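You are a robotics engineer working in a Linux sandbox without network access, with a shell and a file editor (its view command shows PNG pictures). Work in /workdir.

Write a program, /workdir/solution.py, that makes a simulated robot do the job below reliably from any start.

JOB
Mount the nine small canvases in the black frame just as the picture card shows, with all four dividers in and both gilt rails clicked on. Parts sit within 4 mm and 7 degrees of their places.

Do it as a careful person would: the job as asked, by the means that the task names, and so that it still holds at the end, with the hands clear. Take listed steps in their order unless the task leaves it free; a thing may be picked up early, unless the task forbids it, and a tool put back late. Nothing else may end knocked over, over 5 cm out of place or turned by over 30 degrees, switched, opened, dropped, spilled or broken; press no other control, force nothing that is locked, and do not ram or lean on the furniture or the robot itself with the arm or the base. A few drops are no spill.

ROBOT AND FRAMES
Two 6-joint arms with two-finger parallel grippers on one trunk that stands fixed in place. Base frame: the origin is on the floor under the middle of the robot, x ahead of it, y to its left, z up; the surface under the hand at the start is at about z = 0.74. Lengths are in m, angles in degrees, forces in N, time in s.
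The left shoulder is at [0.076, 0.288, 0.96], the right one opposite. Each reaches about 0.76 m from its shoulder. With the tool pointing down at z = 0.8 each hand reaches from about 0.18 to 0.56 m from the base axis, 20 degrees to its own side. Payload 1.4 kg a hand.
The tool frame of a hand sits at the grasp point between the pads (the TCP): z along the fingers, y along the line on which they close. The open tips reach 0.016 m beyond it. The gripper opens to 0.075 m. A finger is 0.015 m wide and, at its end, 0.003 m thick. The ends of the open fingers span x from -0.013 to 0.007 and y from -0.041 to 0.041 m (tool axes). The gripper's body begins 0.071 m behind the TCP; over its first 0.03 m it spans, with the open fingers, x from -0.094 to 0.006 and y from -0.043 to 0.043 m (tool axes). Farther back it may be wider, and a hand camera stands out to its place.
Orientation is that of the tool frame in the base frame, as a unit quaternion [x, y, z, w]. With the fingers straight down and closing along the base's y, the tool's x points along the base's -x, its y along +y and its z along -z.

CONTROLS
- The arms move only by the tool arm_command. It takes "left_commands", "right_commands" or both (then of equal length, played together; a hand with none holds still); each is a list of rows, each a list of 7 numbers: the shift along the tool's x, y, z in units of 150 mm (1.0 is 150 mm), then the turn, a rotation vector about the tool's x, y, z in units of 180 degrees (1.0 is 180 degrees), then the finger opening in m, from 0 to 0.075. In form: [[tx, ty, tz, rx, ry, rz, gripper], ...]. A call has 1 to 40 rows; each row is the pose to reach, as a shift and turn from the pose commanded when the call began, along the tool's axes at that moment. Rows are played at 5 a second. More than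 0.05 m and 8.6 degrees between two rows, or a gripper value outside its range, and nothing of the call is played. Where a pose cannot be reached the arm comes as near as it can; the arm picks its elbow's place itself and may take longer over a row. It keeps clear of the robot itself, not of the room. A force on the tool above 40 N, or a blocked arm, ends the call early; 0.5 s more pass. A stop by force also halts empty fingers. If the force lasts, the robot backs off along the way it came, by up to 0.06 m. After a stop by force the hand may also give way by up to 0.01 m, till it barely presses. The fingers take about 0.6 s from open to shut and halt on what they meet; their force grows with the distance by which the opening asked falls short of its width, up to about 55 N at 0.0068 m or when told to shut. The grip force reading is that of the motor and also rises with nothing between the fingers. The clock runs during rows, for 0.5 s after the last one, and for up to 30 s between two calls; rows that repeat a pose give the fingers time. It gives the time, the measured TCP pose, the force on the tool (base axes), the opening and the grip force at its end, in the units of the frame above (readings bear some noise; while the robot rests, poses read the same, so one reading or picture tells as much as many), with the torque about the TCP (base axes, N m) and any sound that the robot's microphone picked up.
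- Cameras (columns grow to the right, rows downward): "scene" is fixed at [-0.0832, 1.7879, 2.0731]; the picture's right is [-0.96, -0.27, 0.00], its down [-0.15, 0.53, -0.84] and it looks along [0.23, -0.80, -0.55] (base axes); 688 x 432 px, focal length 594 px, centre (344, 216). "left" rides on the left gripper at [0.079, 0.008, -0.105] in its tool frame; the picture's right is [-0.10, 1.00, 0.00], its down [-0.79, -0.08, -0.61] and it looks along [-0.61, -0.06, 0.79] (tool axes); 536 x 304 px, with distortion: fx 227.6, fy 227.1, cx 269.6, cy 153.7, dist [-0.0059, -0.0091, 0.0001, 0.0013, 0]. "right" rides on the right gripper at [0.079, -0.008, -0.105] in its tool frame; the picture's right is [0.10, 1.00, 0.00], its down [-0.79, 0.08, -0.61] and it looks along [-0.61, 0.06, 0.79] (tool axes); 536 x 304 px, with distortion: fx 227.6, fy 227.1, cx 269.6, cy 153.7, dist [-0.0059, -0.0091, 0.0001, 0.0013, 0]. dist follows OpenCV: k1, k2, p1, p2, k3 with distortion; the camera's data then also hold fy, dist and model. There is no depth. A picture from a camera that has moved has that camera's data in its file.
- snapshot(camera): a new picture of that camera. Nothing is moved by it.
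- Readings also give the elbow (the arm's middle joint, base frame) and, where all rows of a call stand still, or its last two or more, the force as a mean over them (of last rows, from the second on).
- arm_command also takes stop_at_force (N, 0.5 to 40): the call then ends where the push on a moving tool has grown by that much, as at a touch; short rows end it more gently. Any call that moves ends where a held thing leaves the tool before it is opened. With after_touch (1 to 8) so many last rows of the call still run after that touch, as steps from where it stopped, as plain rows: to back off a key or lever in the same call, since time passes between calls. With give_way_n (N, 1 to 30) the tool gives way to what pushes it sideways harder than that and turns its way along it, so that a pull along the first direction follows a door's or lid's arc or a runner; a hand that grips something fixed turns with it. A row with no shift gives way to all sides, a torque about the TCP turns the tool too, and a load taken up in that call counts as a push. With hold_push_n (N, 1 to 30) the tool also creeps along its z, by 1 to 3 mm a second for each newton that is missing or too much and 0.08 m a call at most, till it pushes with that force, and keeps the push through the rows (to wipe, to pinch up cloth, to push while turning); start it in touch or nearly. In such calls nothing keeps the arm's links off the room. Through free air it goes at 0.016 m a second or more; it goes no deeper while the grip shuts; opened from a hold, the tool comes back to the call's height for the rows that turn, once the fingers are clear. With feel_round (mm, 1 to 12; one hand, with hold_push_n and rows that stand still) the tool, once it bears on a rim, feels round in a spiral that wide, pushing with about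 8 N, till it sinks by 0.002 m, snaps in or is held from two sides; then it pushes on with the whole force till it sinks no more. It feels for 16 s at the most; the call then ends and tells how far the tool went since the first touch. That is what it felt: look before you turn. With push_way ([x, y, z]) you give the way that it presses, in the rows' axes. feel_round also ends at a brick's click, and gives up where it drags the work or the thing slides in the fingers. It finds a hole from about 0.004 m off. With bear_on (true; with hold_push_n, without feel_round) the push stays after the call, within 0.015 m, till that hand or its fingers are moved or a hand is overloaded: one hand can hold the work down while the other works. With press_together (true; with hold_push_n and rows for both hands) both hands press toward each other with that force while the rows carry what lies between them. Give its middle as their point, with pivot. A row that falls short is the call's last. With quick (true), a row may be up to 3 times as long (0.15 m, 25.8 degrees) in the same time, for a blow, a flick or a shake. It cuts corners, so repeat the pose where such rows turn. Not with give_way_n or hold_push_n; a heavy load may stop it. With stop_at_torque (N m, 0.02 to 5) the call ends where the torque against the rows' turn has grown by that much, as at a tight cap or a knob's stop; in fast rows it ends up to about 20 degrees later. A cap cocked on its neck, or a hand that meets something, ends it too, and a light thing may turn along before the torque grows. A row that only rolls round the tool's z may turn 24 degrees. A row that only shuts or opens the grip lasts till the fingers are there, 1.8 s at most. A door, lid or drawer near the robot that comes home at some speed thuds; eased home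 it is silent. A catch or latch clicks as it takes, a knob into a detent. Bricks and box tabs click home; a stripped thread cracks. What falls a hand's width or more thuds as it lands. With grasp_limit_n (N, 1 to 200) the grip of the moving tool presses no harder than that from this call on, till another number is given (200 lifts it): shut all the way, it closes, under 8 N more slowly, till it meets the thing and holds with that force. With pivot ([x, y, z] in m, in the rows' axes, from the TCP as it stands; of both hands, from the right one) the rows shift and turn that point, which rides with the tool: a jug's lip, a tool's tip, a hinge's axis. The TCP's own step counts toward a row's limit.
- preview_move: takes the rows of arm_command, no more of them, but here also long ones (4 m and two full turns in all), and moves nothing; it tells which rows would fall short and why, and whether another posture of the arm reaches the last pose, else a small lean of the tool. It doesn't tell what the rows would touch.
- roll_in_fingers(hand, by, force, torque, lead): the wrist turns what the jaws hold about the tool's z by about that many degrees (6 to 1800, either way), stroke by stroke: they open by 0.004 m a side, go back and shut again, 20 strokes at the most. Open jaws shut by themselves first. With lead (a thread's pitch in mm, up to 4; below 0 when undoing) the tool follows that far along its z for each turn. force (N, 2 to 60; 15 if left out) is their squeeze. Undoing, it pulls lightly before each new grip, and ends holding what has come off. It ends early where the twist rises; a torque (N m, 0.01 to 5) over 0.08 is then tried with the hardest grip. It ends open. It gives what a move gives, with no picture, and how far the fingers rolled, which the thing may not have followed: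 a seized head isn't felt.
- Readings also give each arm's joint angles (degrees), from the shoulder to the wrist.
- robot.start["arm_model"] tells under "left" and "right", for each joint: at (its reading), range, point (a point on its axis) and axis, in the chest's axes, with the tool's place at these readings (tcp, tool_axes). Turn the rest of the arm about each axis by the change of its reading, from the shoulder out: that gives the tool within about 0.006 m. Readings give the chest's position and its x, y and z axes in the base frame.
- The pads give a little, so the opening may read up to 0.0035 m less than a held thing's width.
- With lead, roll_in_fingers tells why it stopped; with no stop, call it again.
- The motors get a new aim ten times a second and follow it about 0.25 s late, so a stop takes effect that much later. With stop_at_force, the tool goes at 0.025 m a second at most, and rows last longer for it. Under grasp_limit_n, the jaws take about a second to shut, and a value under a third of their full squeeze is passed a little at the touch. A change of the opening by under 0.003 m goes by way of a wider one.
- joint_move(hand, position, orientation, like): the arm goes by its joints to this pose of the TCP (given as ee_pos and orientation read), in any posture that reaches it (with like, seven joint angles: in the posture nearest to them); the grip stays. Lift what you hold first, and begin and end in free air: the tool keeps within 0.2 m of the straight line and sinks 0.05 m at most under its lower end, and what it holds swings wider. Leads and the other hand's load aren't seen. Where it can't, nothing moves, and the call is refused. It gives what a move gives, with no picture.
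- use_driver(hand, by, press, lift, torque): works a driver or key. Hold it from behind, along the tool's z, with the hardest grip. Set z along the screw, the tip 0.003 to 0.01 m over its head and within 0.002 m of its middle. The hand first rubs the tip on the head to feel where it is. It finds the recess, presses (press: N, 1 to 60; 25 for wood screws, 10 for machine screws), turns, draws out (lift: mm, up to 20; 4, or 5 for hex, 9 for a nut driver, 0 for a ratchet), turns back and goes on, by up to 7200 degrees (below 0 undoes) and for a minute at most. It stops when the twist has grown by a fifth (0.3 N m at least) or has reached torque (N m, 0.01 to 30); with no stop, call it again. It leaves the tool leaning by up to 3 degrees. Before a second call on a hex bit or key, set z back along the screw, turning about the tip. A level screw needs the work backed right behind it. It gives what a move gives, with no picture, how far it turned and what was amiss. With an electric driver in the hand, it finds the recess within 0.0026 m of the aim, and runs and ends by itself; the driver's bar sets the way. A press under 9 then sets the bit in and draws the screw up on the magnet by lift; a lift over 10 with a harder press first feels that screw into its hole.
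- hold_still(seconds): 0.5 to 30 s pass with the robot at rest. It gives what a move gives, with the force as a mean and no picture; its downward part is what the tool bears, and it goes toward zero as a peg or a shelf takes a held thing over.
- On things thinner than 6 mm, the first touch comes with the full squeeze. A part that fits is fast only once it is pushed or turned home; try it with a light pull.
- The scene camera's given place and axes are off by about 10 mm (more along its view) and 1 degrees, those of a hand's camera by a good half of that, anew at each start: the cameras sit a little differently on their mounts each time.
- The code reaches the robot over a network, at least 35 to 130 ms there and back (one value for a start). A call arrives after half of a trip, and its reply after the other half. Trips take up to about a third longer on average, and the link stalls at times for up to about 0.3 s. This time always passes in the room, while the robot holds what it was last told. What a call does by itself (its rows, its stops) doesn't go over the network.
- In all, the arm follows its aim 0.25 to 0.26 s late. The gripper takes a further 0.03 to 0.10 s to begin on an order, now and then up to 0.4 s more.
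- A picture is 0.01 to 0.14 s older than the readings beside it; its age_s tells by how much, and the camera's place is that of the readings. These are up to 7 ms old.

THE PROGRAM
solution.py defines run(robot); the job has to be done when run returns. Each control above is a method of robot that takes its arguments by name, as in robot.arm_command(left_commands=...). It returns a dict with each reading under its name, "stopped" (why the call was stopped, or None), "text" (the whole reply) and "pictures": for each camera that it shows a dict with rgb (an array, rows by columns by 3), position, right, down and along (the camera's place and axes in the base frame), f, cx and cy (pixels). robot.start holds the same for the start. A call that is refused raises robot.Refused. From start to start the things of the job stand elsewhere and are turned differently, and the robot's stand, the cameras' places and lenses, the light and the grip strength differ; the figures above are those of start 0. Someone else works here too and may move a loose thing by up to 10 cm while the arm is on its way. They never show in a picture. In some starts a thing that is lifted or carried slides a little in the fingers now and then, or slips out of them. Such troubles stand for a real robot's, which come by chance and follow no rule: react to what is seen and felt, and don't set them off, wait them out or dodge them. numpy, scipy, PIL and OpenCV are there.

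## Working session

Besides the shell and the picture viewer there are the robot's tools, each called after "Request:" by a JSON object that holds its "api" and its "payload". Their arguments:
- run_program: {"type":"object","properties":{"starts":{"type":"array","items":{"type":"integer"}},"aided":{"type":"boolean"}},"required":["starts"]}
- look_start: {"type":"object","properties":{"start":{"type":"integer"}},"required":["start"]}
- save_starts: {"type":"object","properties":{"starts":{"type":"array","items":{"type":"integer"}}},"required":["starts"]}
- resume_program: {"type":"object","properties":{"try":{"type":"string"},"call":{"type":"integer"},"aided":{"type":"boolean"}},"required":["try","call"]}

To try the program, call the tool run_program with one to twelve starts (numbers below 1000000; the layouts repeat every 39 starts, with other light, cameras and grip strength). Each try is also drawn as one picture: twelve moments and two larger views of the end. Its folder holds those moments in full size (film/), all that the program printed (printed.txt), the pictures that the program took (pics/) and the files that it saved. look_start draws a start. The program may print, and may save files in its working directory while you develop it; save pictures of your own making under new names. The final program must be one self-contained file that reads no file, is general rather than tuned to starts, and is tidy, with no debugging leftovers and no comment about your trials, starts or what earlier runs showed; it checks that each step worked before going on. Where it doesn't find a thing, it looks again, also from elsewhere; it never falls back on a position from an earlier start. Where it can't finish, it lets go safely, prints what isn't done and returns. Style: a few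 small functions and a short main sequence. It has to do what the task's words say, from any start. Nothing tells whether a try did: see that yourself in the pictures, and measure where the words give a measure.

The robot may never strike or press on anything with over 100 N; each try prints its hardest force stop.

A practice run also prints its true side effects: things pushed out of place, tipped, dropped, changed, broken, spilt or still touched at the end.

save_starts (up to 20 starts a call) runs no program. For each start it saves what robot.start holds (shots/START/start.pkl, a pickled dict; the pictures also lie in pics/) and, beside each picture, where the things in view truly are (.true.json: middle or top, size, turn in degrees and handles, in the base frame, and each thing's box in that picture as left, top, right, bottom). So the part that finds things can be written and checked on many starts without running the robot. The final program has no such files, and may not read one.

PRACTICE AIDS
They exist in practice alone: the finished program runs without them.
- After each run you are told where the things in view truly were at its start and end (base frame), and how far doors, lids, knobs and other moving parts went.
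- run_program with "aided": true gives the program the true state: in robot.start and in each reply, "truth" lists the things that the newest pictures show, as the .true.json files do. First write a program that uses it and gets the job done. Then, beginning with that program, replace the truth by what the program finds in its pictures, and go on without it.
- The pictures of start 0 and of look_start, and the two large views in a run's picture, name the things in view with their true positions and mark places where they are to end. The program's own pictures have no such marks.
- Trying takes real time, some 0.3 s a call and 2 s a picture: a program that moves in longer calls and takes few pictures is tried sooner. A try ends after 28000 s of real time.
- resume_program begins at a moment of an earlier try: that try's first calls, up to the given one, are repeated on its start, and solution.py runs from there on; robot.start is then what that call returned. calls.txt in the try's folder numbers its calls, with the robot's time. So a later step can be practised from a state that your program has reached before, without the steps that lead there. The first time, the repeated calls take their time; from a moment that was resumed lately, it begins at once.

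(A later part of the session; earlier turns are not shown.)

View /workdir/v/end52.png

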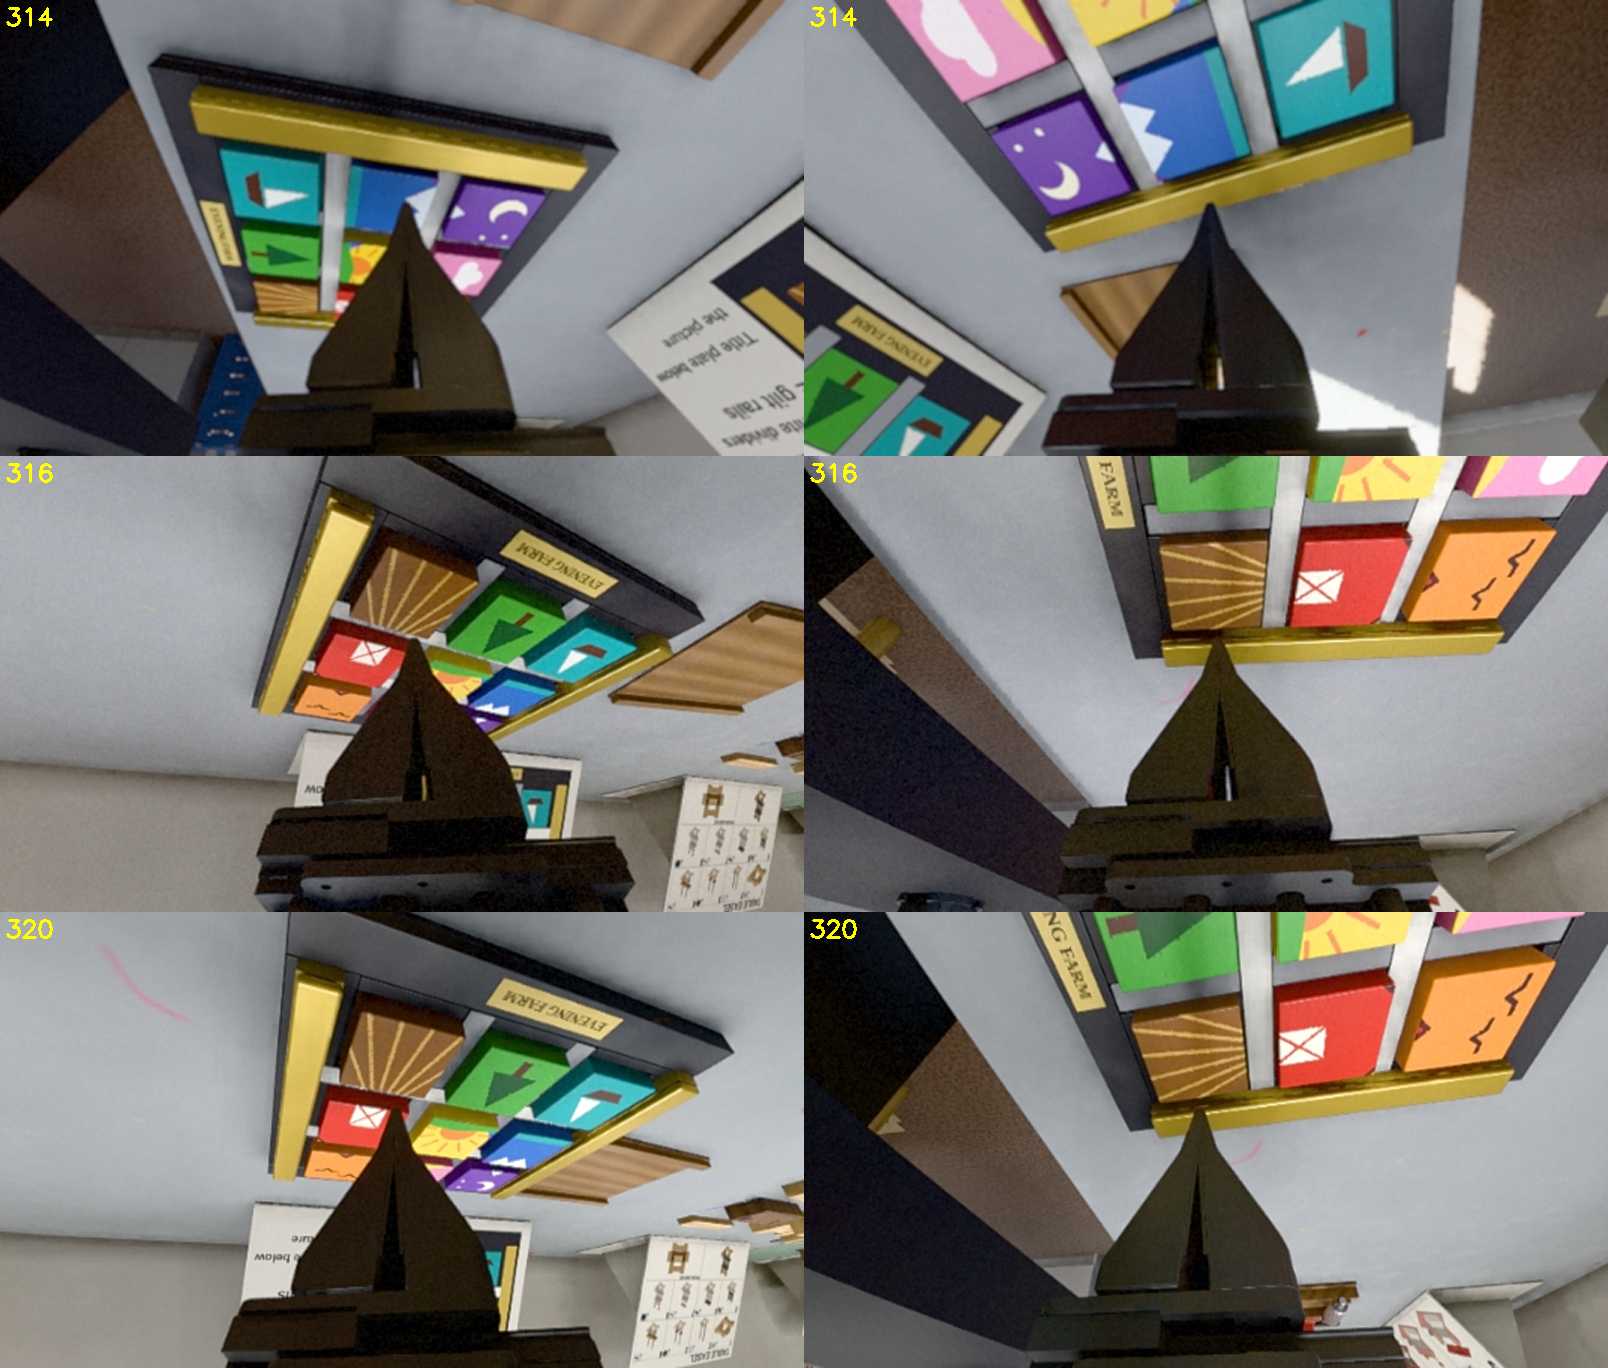

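Request:
{"api": "run_program", "payload": {"starts": [323,324,325,326,327,328,329,330,331,332,333,334]}}

```text
start 323: the program ran to its end; ended at 1244 s after 541 calls; force stops 0; side effects: none; picture: runs/053_start323/film.png
truly, at the start (base frame, m): floater frame middle [0.438, 0.015, 0.751], turned -90.0 degrees; short divider middle [0.447, 0.309, 0.757], turned -93.0 degrees; long divider middle [0.445, 0.265, 0.757], turned -93.0 degrees; short divider middle [0.443, 0.221, 0.757], turned -93.0 degrees; long divider middle [0.441, 0.177, 0.757], turned -93.0 degrees; moon canvas middle [0.517, -0.295, 0.751], turned 144.0 degrees; cloud canvas middle [0.374, -0.306, 0.751], turned -20.0 degrees; bird canvas middle [0.261, -0.01, 0.751], turned 101.0 degrees; mountain canvas middle [0.494, -0.414, 0.751], turned 161.0 degrees; sun canvas middle [0.265, -0.295, 0.751], turned 19.0 degrees; barn canvas middle [0.399, -0.179, 0.751], turned 109.0 degrees; lake canvas middle [0.637, -0.338, 0.751], turned -133.0 degrees; tree canvas middle [0.541, -0.186, 0.751], turned 5.0 degrees; field canvas middle [0.305, -0.158, 0.751], turned -48.0 degrees; gilt rail middle [0.393, 0.378, 0.747], turned -89.0 degrees; gilt rail middle [0.523, 0.428, 0.747], turned 87.0 degrees
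truly, at the end (base frame, m): floater frame middle [0.392, 0.02, 0.751], turned -89.0 degrees; short divider middle [0.393, -0.013, 0.751], turned -89.0 degrees; long divider middle [0.424, 0.021, 0.751], turned -179.0 degrees; short divider middle [0.391, 0.052, 0.751], turned -89.0 degrees; long divider middle [0.359, 0.019, 0.751], turned -179.0 degrees; moon canvas middle [0.456, 0.087, 0.757], turned -89.0 degrees; cloud canvas middle [0.459, 0.021, 0.757], turned -88.0 degrees; bird canvas middle [0.458, -0.044, 0.757], turned -89.0 degrees; mountain canvas middle [0.39, 0.086, 0.757], turned -89.0 degrees; sun canvas middle [0.392, 0.019, 0.757], turned -89.0 degrees; barn canvas middle [0.393, -0.047, 0.757], turned -89.0 degrees; lake canvas middle [0.324, 0.083, 0.757], turned -89.0 degrees; tree canvas middle [0.325, 0.018, 0.757], turned -89.0 degrees; field canvas middle [0.328, -0.046, 0.757], turned -89.0 degrees; gilt rail middle [0.39, 0.128, 0.763], turned -89.0 degrees; gilt rail middle [0.394, -0.088, 0.763], turned 91.0 degrees
All parts are mounted, and both rails are clicked on.

start 324: the program ran to its end; ended at 1384 s after 591 calls; force stops 0; side effects: none; picture: runs/053_start324/film.png
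truly, at the start (base frame, m): floater frame middle [0.452, -0.09, 0.751], turned -95.0 degrees; short divider middle [0.544, 0.242, 0.757], turned -114.0 degrees; long divider middle [0.527, 0.202, 0.757], turned -114.0 degrees; short divider middle [0.509, 0.161, 0.757], turned -114.0 degrees; long divider middle [0.492, 0.121, 0.757], turned -114.0 degrees; moon canvas middle [0.622, -0.341, 0.751], turned 132.0 degrees; cloud canvas middle [0.563, -0.522, 0.751], turned 150.0 degrees; bird canvas middle [0.415, -0.302, 0.751], turned 23.0 degrees; mountain canvas middle [0.698, -0.541, 0.751], turned 53.0 degrees; sun canvas middle [0.631, -0.44, 0.751], turned -83.0 degrees; barn canvas middle [0.518, -0.291, 0.751], turned 6.0 degrees; lake canvas middle [0.701, -0.103, 0.751], turned 32.0 degrees; tree canvas middle [0.372, -0.386, 0.751], turned 158.0 degrees; field canvas middle [0.46, -0.454, 0.751], turned 173.0 degrees; gilt rail middle [0.545, 0.401, 0.747], turned 85.0 degrees; gilt rail middle [0.543, 0.337, 0.747], turned -85.0 degrees
truly, at the end (base frame, m): floater frame middle [0.411, -0.049, 0.751], turned -97.0 degrees; short divider middle [0.407, -0.081, 0.751], turned -97.0 degrees; long divider middle [0.443, -0.053, 0.751], turned 173.0 degrees; short divider middle [0.414, -0.017, 0.751], turned -97.0 degrees; long divider middle [0.377, -0.045, 0.751], turned 173.0 degrees; moon canvas middle [0.482, 0.008, 0.757], turned -97.0 degrees; cloud canvas middle [0.475, -0.057, 0.757], turned -97.0 degrees; bird canvas middle [0.468, -0.122, 0.757], turned -96.0 degrees; mountain canvas middle [0.418, 0.015, 0.757], turned -97.0 degrees; sun canvas middle [0.41, -0.049, 0.757], turned -97.0 degrees; barn canvas middle [0.403, -0.114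, 0.757], turned -96.0 degrees; lake canvas middle [0.351, 0.023, 0.757], turned -97.0 degrees; tree canvas middle [0.345, -0.042, 0.757], turned -97.0 degrees; field canvas middle [0.337, -0.105, 0.757], turned -96.0 degrees; gilt rail middle [0.423, 0.058, 0.763], turned 83.0 degrees; gilt rail middle [0.398, -0.156, 0.763], turned 84.0 degrees
All parts are mounted, and both rails are clicked on.

start 325: the program ran to its end; ended at 4741 s after 1858 calls; force stops 0; side effects: none; picture: runs/053_start325/film.png
truly, at the start (base frame, m): floater frame middle [0.445, 0.026, 0.751], turned 91.0 degrees; short divider middle [0.438, 0.316, 0.757], turned -90.0 degrees; long divider middle [0.438, 0.272, 0.757], turned -90.0 degrees; short divider middle [0.438, 0.228, 0.757], turned -90.0 degrees; long divider middle [0.438, 0.184, 0.757], turned -90.0 degrees; moon canvas middle [0.641, -0.292, 0.751], turned -114.0 degrees; cloud canvas middle [0.606, -0.43, 0.751], turned 108.0 degrees; bird canvas middle [0.429, -0.164, 0.751], turned 109.0 degrees; mountain canvas middle [0.327, -0.347, 0.751], turned -75.0 degrees; sun canvas middle [0.303, -0.157, 0.751], turned -89.0 degrees; barn canvas middle [0.46, -0.412, 0.751], turned 103.0 degrees; lake canvas middle [0.553, -0.218, 0.751], turned -149.0 degrees; tree canvas middle [0.256, -0.262, 0.751], turned -74.0 degrees; field canvas middle [0.451, -0.313, 0.751], turned 22.0 degrees; gilt rail middle [0.597, 0.381, 0.747], turned 81.0 degrees; gilt rail middle [0.435, 0.468, 0.747], turned -111.0 degrees
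truly, at the end (base frame, m): 
A step is taken again: the gilt rail is not in the fingers
A step is taken again: the gilt rail is not in the fingers
Stopped: a gilt rail does not go into its place
Not mounted: gilt rail. Rails clicked on: 1.

start 326: the program ran to its end; ended at 4053 s after 1689 calls; force stops 0; side effects: none; picture: runs/053_start326/film.png
truly, at the start (base frame, m): floater frame middle [0.474, -0.091, 0.751], turned -88.0 degrees; short divider middle [0.533, 0.216, 0.757], turned -89.0 degrees; long divider middle [0.534, 0.172, 0.757], turned -89.0 degrees; short divider middle [0.535, 0.128, 0.757], turned -89.0 degrees; long divider middle [0.535, 0.084, 0.757], turned -89.0 degrees; moon canvas middle [0.495, -0.459, 0.751], turned -135.0 degrees; cloud canvas middle [0.409, -0.495, 0.751], turned -11.0 degrees; bird canvas middle [0.453, -0.273, 0.751], turned -1.0 degrees; mountain canvas middle [0.725, -0.402, 0.751], turned 40.0 degrees; sun canvas middle [0.699, -0.497, 0.751], turned -131.0 degrees; barn canvas middle [0.366, -0.35, 0.751], turned -51.0 degrees; lake canvas middle [0.466, -0.373, 0.751], turned 110.0 degrees; tree canvas middle [0.652, -0.297, 0.751], turned 164.0 degrees; field canvas middle [0.652, -0.054, 0.751], turned -12.0 degrees; gilt rail middle [0.564, 0.269, 0.747], turned -93.0 degrees; gilt rail middle [0.428, 0.341, 0.747], turned -100.0 degrees
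truly, at the end (base frame, m): 
A step is taken again: the left arm is stopped: stopped in row 9 (left hand): the held thing left the tool; the commanded pose is now the measured one
A step is taken again: the right arm is stopped: stopped in row 8 (right hand): the held thing left the tool; the commanded pose is now the measured one
A step is taken again: the right arm is stopped: stopped in row 5 (right hand): the held thing left the tool; the commanded pose is now the measured one
Stopped: a gilt rail does not go into its place
Not mounted: gilt rail. Rails clicked on: 1.

start 327: the program ran to its end; ended at 3815 s after 1608 calls; force stops 0; side effects: none; picture: runs/053_start327/film.png
truly, at the start (base frame, m): floater frame middle [0.462, -0.134, 0.751], turned -85.0 degrees; short divider middle [0.392, 0.175, 0.757], turned -88.0 degrees; long divider middle [0.394, 0.132, 0.757], turned -88.0 degrees; short divider middle [0.396, 0.088, 0.757], turned -88.0 degrees; long divider middle [0.398, 0.044, 0.757], turned -88.0 degrees; moon canvas middle [0.474, -0.462, 0.751], turned 119.0 degrees; cloud canvas middle [0.332, -0.583, 0.751], turned 78.0 degrees; bird canvas middle [0.596, -0.318, 0.751], turned 40.0 degrees; mountain canvas middle [0.709, -0.472, 0.751], turned 66.0 degrees; sun canvas middle [0.279, -0.416, 0.751], turned -55.0 degrees; barn canvas middle [0.403, -0.363, 0.751], turned -70.0 degrees; lake canvas middle [0.508, -0.566, 0.751], turned 29.0 degrees; tree canvas middle [0.27, -0.198, 0.751], turned -92.0 degrees; field canvas middle [0.485, -0.361, 0.751], turned -148.0 degrees; gilt rail middle [0.416, 0.315, 0.747], turned 83.0 degrees; gilt rail middle [0.55, 0.24, 0.747], turned 85.0 degrees
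truly, at the end (base frame, m): 
A step is taken again: the fingers missed the white divider
Stopped: a gilt rail does not go into its place
Not mounted: gilt rail. Rails clicked on: 0.

start 328: the program ran to its end; ended at 1462 s after 612 calls; force stops 0; side effects: none; picture: runs/053_start328/film.png
truly, at the start (base frame, m): floater frame middle [0.514, 0.02, 0.751], turned -93.0 degrees; short divider middle [0.482, 0.324, 0.757], turned -91.0 degrees; long divider middle [0.481, 0.28, 0.757], turned -91.0 degrees; short divider middle [0.48, 0.236, 0.757], turned -91.0 degrees; long divider middle [0.479, 0.192, 0.757], turned -91.0 degrees; moon canvas middle [0.329, -0.014, 0.751], turned -177.0 degrees; cloud canvas middle [0.622, -0.188, 0.751], turned 39.0 degrees; bird canvas middle [0.42, -0.444, 0.751], turned -61.0 degrees; mountain canvas middle [0.682, -0.436, 0.751], turned 104.0 degrees; sun canvas middle [0.448, -0.239, 0.751], turned -165.0 degrees; barn canvas middle [0.539, -0.215, 0.751], turned 170.0 degrees; lake canvas middle [0.41, -0.324, 0.751], turned -146.0 degrees; tree canvas middle [0.602, -0.366, 0.751], turned 166.0 degrees; field canvas middle [0.349, -0.214, 0.751], turned -126.0 degrees; gilt rail middle [0.519, 0.393, 0.747], turned -95.0 degrees; gilt rail middle [0.551, 0.472, 0.747], turned -82.0 degrees
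truly, at the end (base frame, m): floater frame middle [0.383, 0.003, 0.751], turned -93.0 degrees; short divider middle [0.382, -0.03, 0.751], turned -93.0 degrees; long divider middle [0.416, 0.001, 0.751], turned 177.0 degrees; short divider middle [0.385, 0.035, 0.751], turned -92.0 degrees; long divider middle [0.35, 0.004, 0.751], turned 177.0 degrees; moon canvas middle [0.452, 0.066, 0.757], turned -93.0 degrees; cloud canvas middle [0.45, -0.001, 0.757], turned -93.0 degrees; bird canvas middle [0.446, -0.067, 0.757], turned -92.0 degrees; mountain canvas middle [0.386, 0.069, 0.757], turned -92.0 degrees; sun canvas middle [0.382, 0.002, 0.757], turned -93.0 degrees; barn canvas middle [0.379, -0.064, 0.757], turned -92.0 degrees; lake canvas middle [0.319, 0.07, 0.757], turned -92.0 degrees; tree canvas middle [0.318, 0.005, 0.757], turned -93.0 degrees; field canvas middle [0.315, -0.059, 0.757], turned -92.0 degrees; gilt rail middle [0.388, 0.11, 0.763], turned -93.0 degrees; gilt rail middle [0.379, -0.105, 0.763], turned -93.0 degrees
All parts are mounted, and both rails are clicked on.

start 329: the program ran to its end; ended at 1145 s after 507 calls; force stops 0; side effects: none; picture: runs/053_start329/film.png
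truly, at the start (base frame, m): floater frame middle [0.438, -0.085, 0.751], turned -90.0 degrees; short divider middle [0.356, 0.217, 0.757], turned -94.0 degrees; long divider middle [0.353, 0.173, 0.757], turned -94.0 degrees; short divider middle [0.35, 0.129, 0.757], turned -94.0 degrees; long divider middle [0.346, 0.085, 0.757], turned -94.0 degrees; moon canvas middle [0.659, -0.441, 0.751], turned -75.0 degrees; cloud canvas middle [0.62, -0.302, 0.751], turned 137.0 degrees; bird canvas middle [0.314, -0.455, 0.751], turned -24.0 degrees; mountain canvas middle [0.42, -0.369, 0.751], turned -65.0 degrees; sun canvas middle [0.332, -0.26, 0.751], turned -81.0 degrees; barn canvas middle [0.576, -0.416, 0.751], turned 136.0 degrees; lake canvas middle [0.421, -0.458, 0.751], turned 125.0 degrees; tree canvas middle [0.467, -0.267, 0.751], turned 73.0 degrees; field canvas middle [0.282, -0.342, 0.751], turned -122.0 degrees; gilt rail middle [0.445, 0.291, 0.747], turned -89.0 degrees; gilt rail middle [0.405, 0.391, 0.747], turned 105.0 degrees
truly, at the end (base frame, m): floater frame middle [0.393, -0.084, 0.751], turned -89.0 degrees; short divider middle [0.393, -0.116, 0.751], turned -89.0 degrees; long divider middle [0.425, -0.083, 0.751], turned -179.0 degrees; short divider middle [0.392, -0.051, 0.751], turned -89.0 degrees; long divider middle [0.359, -0.085, 0.751], turned 1.0 degrees; moon canvas middle [0.457, -0.018, 0.757], turned -88.0 degrees; cloud canvas middle [0.457, -0.083, 0.757], turned -89.0 degrees; bird canvas middle [0.458, -0.15, 0.757], turned -89.0 degrees; mountain canvas middle [0.392, -0.019, 0.757], turned -89.0 degrees; sun canvas middle [0.393, -0.084, 0.757], turned -90.0 degrees; barn canvas middle [0.392, -0.151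, 0.757], turned -89.0 degrees; lake canvas middle [0.326, -0.021, 0.757], turned -89.0 degrees; tree canvas middle [0.326, -0.086, 0.757], turned -89.0 degrees; field canvas middle [0.327, -0.15, 0.757], turned -89.0 degrees; gilt rail middle [0.391, 0.024, 0.763], turned -89.0 degrees; gilt rail middle [0.395, -0.192, 0.763], turned -89.0 degrees
All parts are mounted, and both rails are clicked on.

start 330: the program ran to its end; ended at 1586 s after 662 calls; force stops 0; side effects: none; picture: runs/053_start330/film.png
truly, at the start (base frame, m): floater frame middle [0.338, -0.042, 0.751], turned -90.0 degrees; short divider middle [0.46, 0.254, 0.757], turned -90.0 degrees; long divider middle [0.459, 0.21, 0.757], turned -90.0 degrees; short divider middle [0.459, 0.166, 0.757], turned -90.0 degrees; long divider middle [0.459, 0.122, 0.757], turned -90.0 degrees; moon canvas middle [0.459, -0.337, 0.751], turned 73.0 degrees; cloud canvas middle [0.388, -0.471, 0.751], turned -70.0 degrees; bird canvas middle [0.42, -0.239, 0.751], turned -79.0 degrees; mountain canvas middle [0.625, -0.356, 0.751], turned -30.0 degrees; sun canvas middle [0.536, -0.252, 0.751], turned 59.0 degrees; barn canvas middle [0.326, -0.267, 0.751], turned 138.0 degrees; lake canvas middle [0.302, -0.478, 0.751], turned 19.0 degrees; tree canvas middle [0.532, 0.032, 0.751], turned 89.0 degrees; field canvas middle [0.386, -0.387, 0.751], turned -90.0 degrees; gilt rail middle [0.455, 0.336, 0.747], turned -76.0 degrees; gilt rail middle [0.314, 0.432, 0.747], turned 85.0 degrees
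truly, at the end (base frame, m): floater frame middle [0.368, -0.044, 0.751], turned -91.0 degrees; short divider middle [0.367, -0.077, 0.751], turned -91.0 degrees; long divider middle [0.401, -0.045, 0.751], turned 179.0 degrees; short divider middle [0.369, -0.012, 0.751], turned -91.0 degrees; long divider middle [0.335, -0.043, 0.751], turned 179.0 degrees; moon canvas middle [0.435, 0.02, 0.757], turned -91.0 degrees; cloud canvas middle [0.433, -0.046, 0.757], turned -91.0 degrees; bird canvas middle [0.433, -0.112, 0.757], turned -92.0 degrees; mountain canvas middle [0.369, 0.02, 0.757], turned -92.0 degrees; sun canvas middle [0.367, -0.045, 0.757], turned -91.0 degrees; barn canvas middle [0.366, -0.11, 0.757], turned -91.0 degrees; lake canvas middle [0.303, 0.022, 0.757], turned -91.0 degrees; tree canvas middle [0.301, -0.043, 0.757], turned -91.0 degrees; field canvas middle [0.3, -0.107, 0.757], turned -91.0 degrees; gilt rail middle [0.37, 0.064, 0.763], turned -91.0 degrees; gilt rail middle [0.365, -0.152, 0.763], turned -91.0 degrees
All parts are mounted, and both rails are clicked on.

start 331: the program ran to its end; ended at 1358 s after 592 calls; force stops 0; side effects: none; picture: runs/053_start331/film.png
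truly, at the start (base frame, m): floater frame middle [0.457, 0.074, 0.751], turned -90.0 degrees; short divider middle [0.438, 0.366, 0.757], turned -90.0 degrees; long divider middle [0.438, 0.322, 0.757], turned -90.0 degrees; short divider middle [0.438, 0.278, 0.757], turned -90.0 degrees; long divider middle [0.438, 0.234, 0.757], turned -90.0 degrees; moon canvas middle [0.509, -0.135, 0.751], turned 162.0 degrees; cloud canvas middle [0.36, -0.374, 0.751], turned 100.0 degrees; bird canvas middle [0.29, -0.052, 0.751], turned 94.0 degrees; mountain canvas middle [0.691, -0.237, 0.751], turned -96.0 degrees; sun canvas middle [0.385, -0.126, 0.751], turned 176.0 degrees; barn canvas middle [0.48, -0.318, 0.751], turned -20.0 degrees; lake canvas middle [0.269, -0.186, 0.751], turned 0.0 degrees; tree canvas middle [0.512, -0.232, 0.751], turned -113.0 degrees; field canvas middle [0.367, -0.285, 0.751], turned -111.0 degrees; gilt rail middle [0.368, 0.424, 0.747], turned 88.0 degrees; gilt rail middle [0.388, 0.535, 0.747], turned -65.0 degrees
truly, at the end (base frame, m): floater frame middle [0.388, 0.039, 0.751], turned -90.0 degrees; short divider middle [0.388, 0.006, 0.751], turned -90.0 degrees; long divider middle [0.421, 0.038, 0.751], turned 180.0 degrees; short divider middle [0.388, 0.071, 0.751], turned -90.0 degrees; long divider middle [0.355, 0.038, 0.751], turned 180.0 degrees; moon canvas middle [0.453, 0.105, 0.757], turned -90.0 degrees; cloud canvas middle [0.453, 0.038, 0.757], turned -91.0 degrees; bird canvas middle [0.453, -0.028, 0.757], turned -90.0 degrees; mountain canvas middle [0.388, 0.105, 0.757], turned -90.0 degrees; sun canvas middle [0.387, 0.039, 0.757], turned -90.0 degrees; barn canvas middle [0.386, -0.028, 0.757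], turned -90.0 degrees; lake canvas middle [0.322, 0.103, 0.757], turned -90.0 degrees; tree canvas middle [0.321, 0.038, 0.757], turned -90.0 degrees; field canvas middle [0.321, -0.026, 0.757], turned -90.0 degrees; gilt rail middle [0.388, 0.147, 0.763], turned 90.0 degrees; gilt rail middle [0.388, -0.069, 0.763], turned -90.0 degrees
All parts are mounted, and both rails are clicked on.

start 332: the program ran to its end; ended at 1478 s after 649 calls; force stops 0; side effects: none; picture: runs/053_start332/film.png
truly, at the start (base frame, m): floater frame middle [0.477, -0.03, 0.751], turned -92.0 degrees; short divider middle [0.462, 0.265, 0.757], turned -91.0 degrees; long divider middle [0.461, 0.221, 0.757], turned -91.0 degrees; short divider middle [0.46, 0.177, 0.757], turned -91.0 degrees; long divider middle [0.459, 0.133, 0.757], turned -91.0 degrees; moon canvas middle [0.315, -0.406, 0.751], turned -174.0 degrees; cloud canvas middle [0.629, -0.511, 0.751], turned 71.0 degrees; bird canvas middle [0.359, -0.482, 0.751], turned 102.0 degrees; mountain canvas middle [0.749, -0.341, 0.751], turned -86.0 degrees; sun canvas middle [0.448, -0.323, 0.751], turned -26.0 degrees; barn canvas middle [0.341, -0.231, 0.751], turned 174.0 degrees; lake canvas middle [0.534, -0.298, 0.751], turned 122.0 degrees; tree canvas middle [0.419, -0.206, 0.751], turned -30.0 degrees; field canvas middle [0.336, -0.321, 0.751], turned -5.0 degrees; gilt rail middle [0.381, 0.346, 0.747], turned -91.0 degrees; gilt rail middle [0.556, 0.46, 0.747], turned 79.0 degrees
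truly, at the end (base frame, m): floater frame middle [0.385, -0.079, 0.751], turned -93.0 degrees; short divider middle [0.384, -0.111, 0.751], turned -93.0 degrees; long divider middle [0.418, -0.081, 0.751], turned 177.0 degrees; short divider middle [0.387, -0.046, 0.751], turned -93.0 degrees; long divider middle [0.352, -0.077, 0.751], turned 177.0 degrees; moon canvas middle [0.454, -0.016, 0.757], turned -93.0 degrees; cloud canvas middle [0.45, -0.082, 0.757], turned -93.0 degrees; bird canvas middle [0.447, -0.148, 0.757], turned -93.0 degrees; mountain canvas middle [0.388, -0.013, 0.757], turned -92.0 degrees; sun canvas middle [0.385, -0.078, 0.757], turned -93.0 degrees; barn canvas middle [0.382, -0.144, 0.757], turned -93.0 degrees; lake canvas middle [0.321, -0.011, 0.757], turned -93.0 degrees; tree canvas middle [0.319, -0.075, 0.757], turned -93.0 degrees; field canvas middle [0.316, -0.14, 0.757], turned -92.0 degrees; gilt rail middle [0.39, 0.029, 0.763], turned -93.0 degrees; gilt rail middle [0.38, -0.187, 0.763], turned -93.0 degrees
All parts are mounted, and both rails are clicked on.

start 333: the program ran to its end; ended at 2476 s after 1010 calls; force stops 0; side effects: none; picture: runs/053_start333/film.png
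truly, at the start (base frame, m): floater frame middle [0.493, -0.031, 0.751], turned -89.0 degrees; short divider middle [0.471, 0.274, 0.757], turned -91.0 degrees; long divider middle [0.471, 0.23, 0.757], turned -91.0 degrees; short divider middle [0.47, 0.186, 0.757], turned -91.0 degrees; long divider middle [0.47, 0.142, 0.757], turned -91.0 degrees; moon canvas middle [0.428, -0.394, 0.751], turned 61.0 degrees; cloud canvas middle [0.42, -0.288, 0.751], turned 118.0 degrees; bird canvas middle [0.315, -0.263, 0.751], turned 88.0 degrees; mountain canvas middle [0.54, -0.371, 0.751], turned -7.0 degrees; sun canvas middle [0.318, -0.017, 0.751], turned 179.0 degrees; barn canvas middle [0.341, -0.39, 0.751], turned -131.0 degrees; lake canvas middle [0.315, -0.498, 0.751], turned -143.0 degrees; tree canvas middle [0.658, -0.333, 0.751], turned -171.0 degrees; field canvas middle [0.577, -0.215, 0.751], turned -116.0 degrees; gilt rail middle [0.383, 0.34, 0.747], turned -101.0 degrees; gilt rail middle [0.561, 0.434, 0.747], turned 92.0 degrees
truly, at the end (base frame, m): floater frame middle [0.396, -0.03, 0.751], turned -88.0 degrees; long divider middle [0.364, -0.031, 0.751], turned -178.0 degrees; mountain canvas middle [0.395, 0.035, 0.757], turned -88.0 degrees; sun canvas middle [0.249, -0.02, 0.751], turned -178.0 degrees; lake canvas middle [0.329, 0.033, 0.757], turned -88.0 degrees; tree canvas middle [0.33, -0.033, 0.757], turned -90.0 degrees; field canvas middle [0.333, -0.099, 0.757], turned -87.0 degrees; gilt rail middle [0.383, 0.34, 0.747], turned -101.0 degrees; gilt rail middle [0.561, 0.434, 0.747], turned 92.0 degrees; canvas ledge middle [0.409, 0.61, 0.749], turned -90.0 degrees; rimmed roller middle [0.46, -0.61, 0.767], turned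 -90.0 degrees; top clamp middle [0.497, 0.61, 0.752], turned -90.0 degrees; roller cradle middle [0.498, -0.61, 0.754], turned -90.0 degrees; key roller middle [0.536, -0.623, 0.767], turned -90.0 degrees; head rail middle [0.583, 0.61, 0.746], turned -90.0 degrees
A step is taken again: the fingers missed the sun canvas
A step is taken again: the fingers missed the sun canvas
Stopped: a sun canvas is not found
Not mounted: sun canvas, gilt rail, gilt rail. Rails clicked on: 0.

start 334: the program ran to its end; ended at 1404 s after 608 calls; force stops 0; side effects: none; picture: runs/053_start334/film.png
truly, at the start (base frame, m): floater frame middle [0.407, -0.145, 0.751], turned -91.0 degrees; short divider middle [0.435, 0.161, 0.757], turned -99.0 degrees; long divider middle [0.428, 0.117, 0.757], turned -99.0 degrees; short divider middle [0.421, 0.074, 0.757], turned -99.0 degrees; long divider middle [0.415, 0.03, 0.757], turned -99.0 degrees; moon canvas middle [0.427, -0.32, 0.751], turned 80.0 degrees; cloud canvas middle [0.423, -0.452, 0.751], turned -111.0 degrees; bird canvas middle [0.387, -0.538, 0.751], turned -125.0 degrees; mountain canvas middle [0.598, -0.467, 0.751], turned -165.0 degrees; sun canvas middle [0.234, -0.343, 0.751], turned 112.0 degrees; barn canvas middle [0.339, -0.318, 0.751], turned 65.0 degrees; lake canvas middle [0.588, -0.29, 0.751], turned 4.0 degrees; tree canvas middle [0.239, -0.555, 0.751], turned -133.0 degrees; field canvas middle [0.238, -0.109, 0.751], turned 179.0 degrees; gilt rail middle [0.344, 0.23, 0.747], turned -95.0 degrees; gilt rail middle [0.294, 0.325, 0.747], turned -102.0 degrees
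truly, at the end (base frame, m): floater frame middle [0.404, -0.142, 0.751], turned -91.0 degrees; short divider middle [0.404, -0.109, 0.751], turned -91.0 degrees; long divider middle [0.437, -0.142, 0.751], turned -1.0 degrees; short divider middle [0.403, -0.174, 0.751], turned 89.0 degrees; long divider middle [0.37, -0.141, 0.751], turned -1.0 degrees; moon canvas middle [0.47, -0.077, 0.757], turned -91.0 degrees; cloud canvas middle [0.469, -0.143, 0.757], turned -91.0 degrees; bird canvas middle [0.468, -0.209, 0.757], turned -91.0 degrees; mountain canvas middle [0.403, -0.077, 0.757], turned -91.0 degrees; sun canvas middle [0.403, -0.141, 0.757], turned -91.0 degrees; barn canvas middle [0.401, -0.208, 0.757], turned -91.0 degrees; lake canvas middle [0.338, -0.076, 0.757], turned -91.0 degrees; tree canvas middle [0.337, -0.14, 0.757], turned -91.0 degrees; field canvas middle [0.336, -0.205, 0.757], turned -91.0 degrees; gilt rail middle [0.406, -0.034, 0.763], turned -91.0 degrees; gilt rail middle [0.402, -0.25, 0.763], turned 89.0 degrees
A step is taken again: the white divider is not in the fingers
All parts are mounted, and both rails are clicked on.
```

```bash
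cd /workdir && python3 - <<'E'
import glob,cv2,numpy as np
fs=sorted(glob.glob(f'runs/052_start314/pics/*.png'),key=lambda f:int(f.split('/')[-1].split('_')[0]))[-18:-2]
ims=[]
for f in fs:
    im=cv2.resize((255*(cv2.imread(f)/255.)**0.7).astype(np.uint8),None,fx=0.8,fy=0.8,interpolation=cv2.INTER_AREA)
    cv2.putText(im,f.split('/')[-1],(5,20),0,0.6,(0,255,255),2); ims.append(im)
cv2.imwrite('v/end314.png',np.vstack([np.hstack(ims[i:i+4]) for i in range(0,16,4)]))
E
```

```text
(no output)
```

View /workdir/v/end314.png

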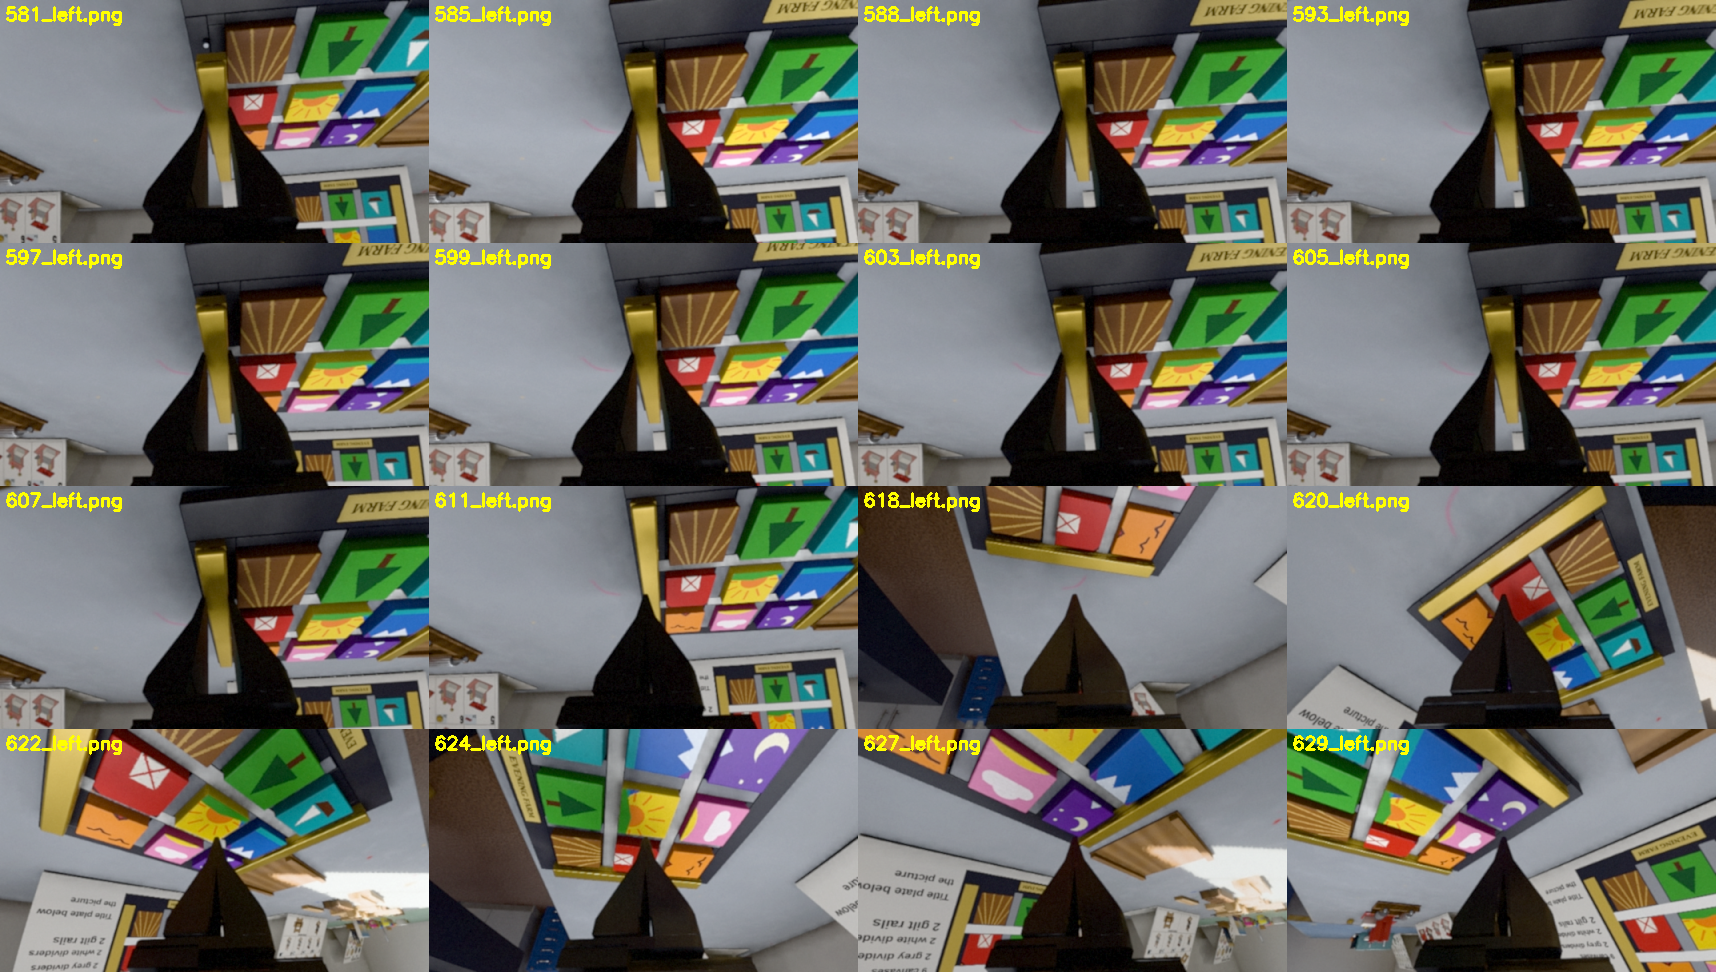

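```bash
cd /workdir && python3 - <<'E'
import glob,cv2,numpy as np
for s,sel in ((325,None),(326,None),(327,None)):
    fs=sorted(glob.glob(f'runs/053_start{s}/pics/*.png'),key=lambda f:int(f.split('/')[-1].split('_')[0]))
    print(s,len(fs))
rows=[]
for s in (325,326,327):
    fs=sorted(glob.glob(f'runs/053_start{s}/pics/*.png'),key=lambda f:int(f.split('/')[-1].split('_')[0]))[-22:-2]
    ims=[]
    for f in fs[::2][:8]:
        im=cv2.resize((255*(cv2.imread(f)/255.)**0.7).astype(np.uint8),None,fx=0.9,fy=0.9,interpolation=cv2.INTER_AREA)
        cv2.putText(im,str(s)+' '+f.split('/')[-1],(5,20),0,0.6,(0,255,255),2); ims.append(im)
    rows+= [np.hstack(ims[i:i+4]) for i in (0,4)]
cv2.imwrite('v/f53.png',np.vstack(rows))
E
tail -60 runs/053_start327/calls.txt | cut -c1-100 | head -5; ls runs/053_start327/pics | tail -3
```

```text
325 526
326 521
327 501
1549 3673.3 s arm_command
1550 3673.4 s snapshot
1551 3681.3 s arm_command
1552 3681.4 s snapshot
1553 3683.1 s arm_command
995_right.png
997_right.json
997_right.png
```

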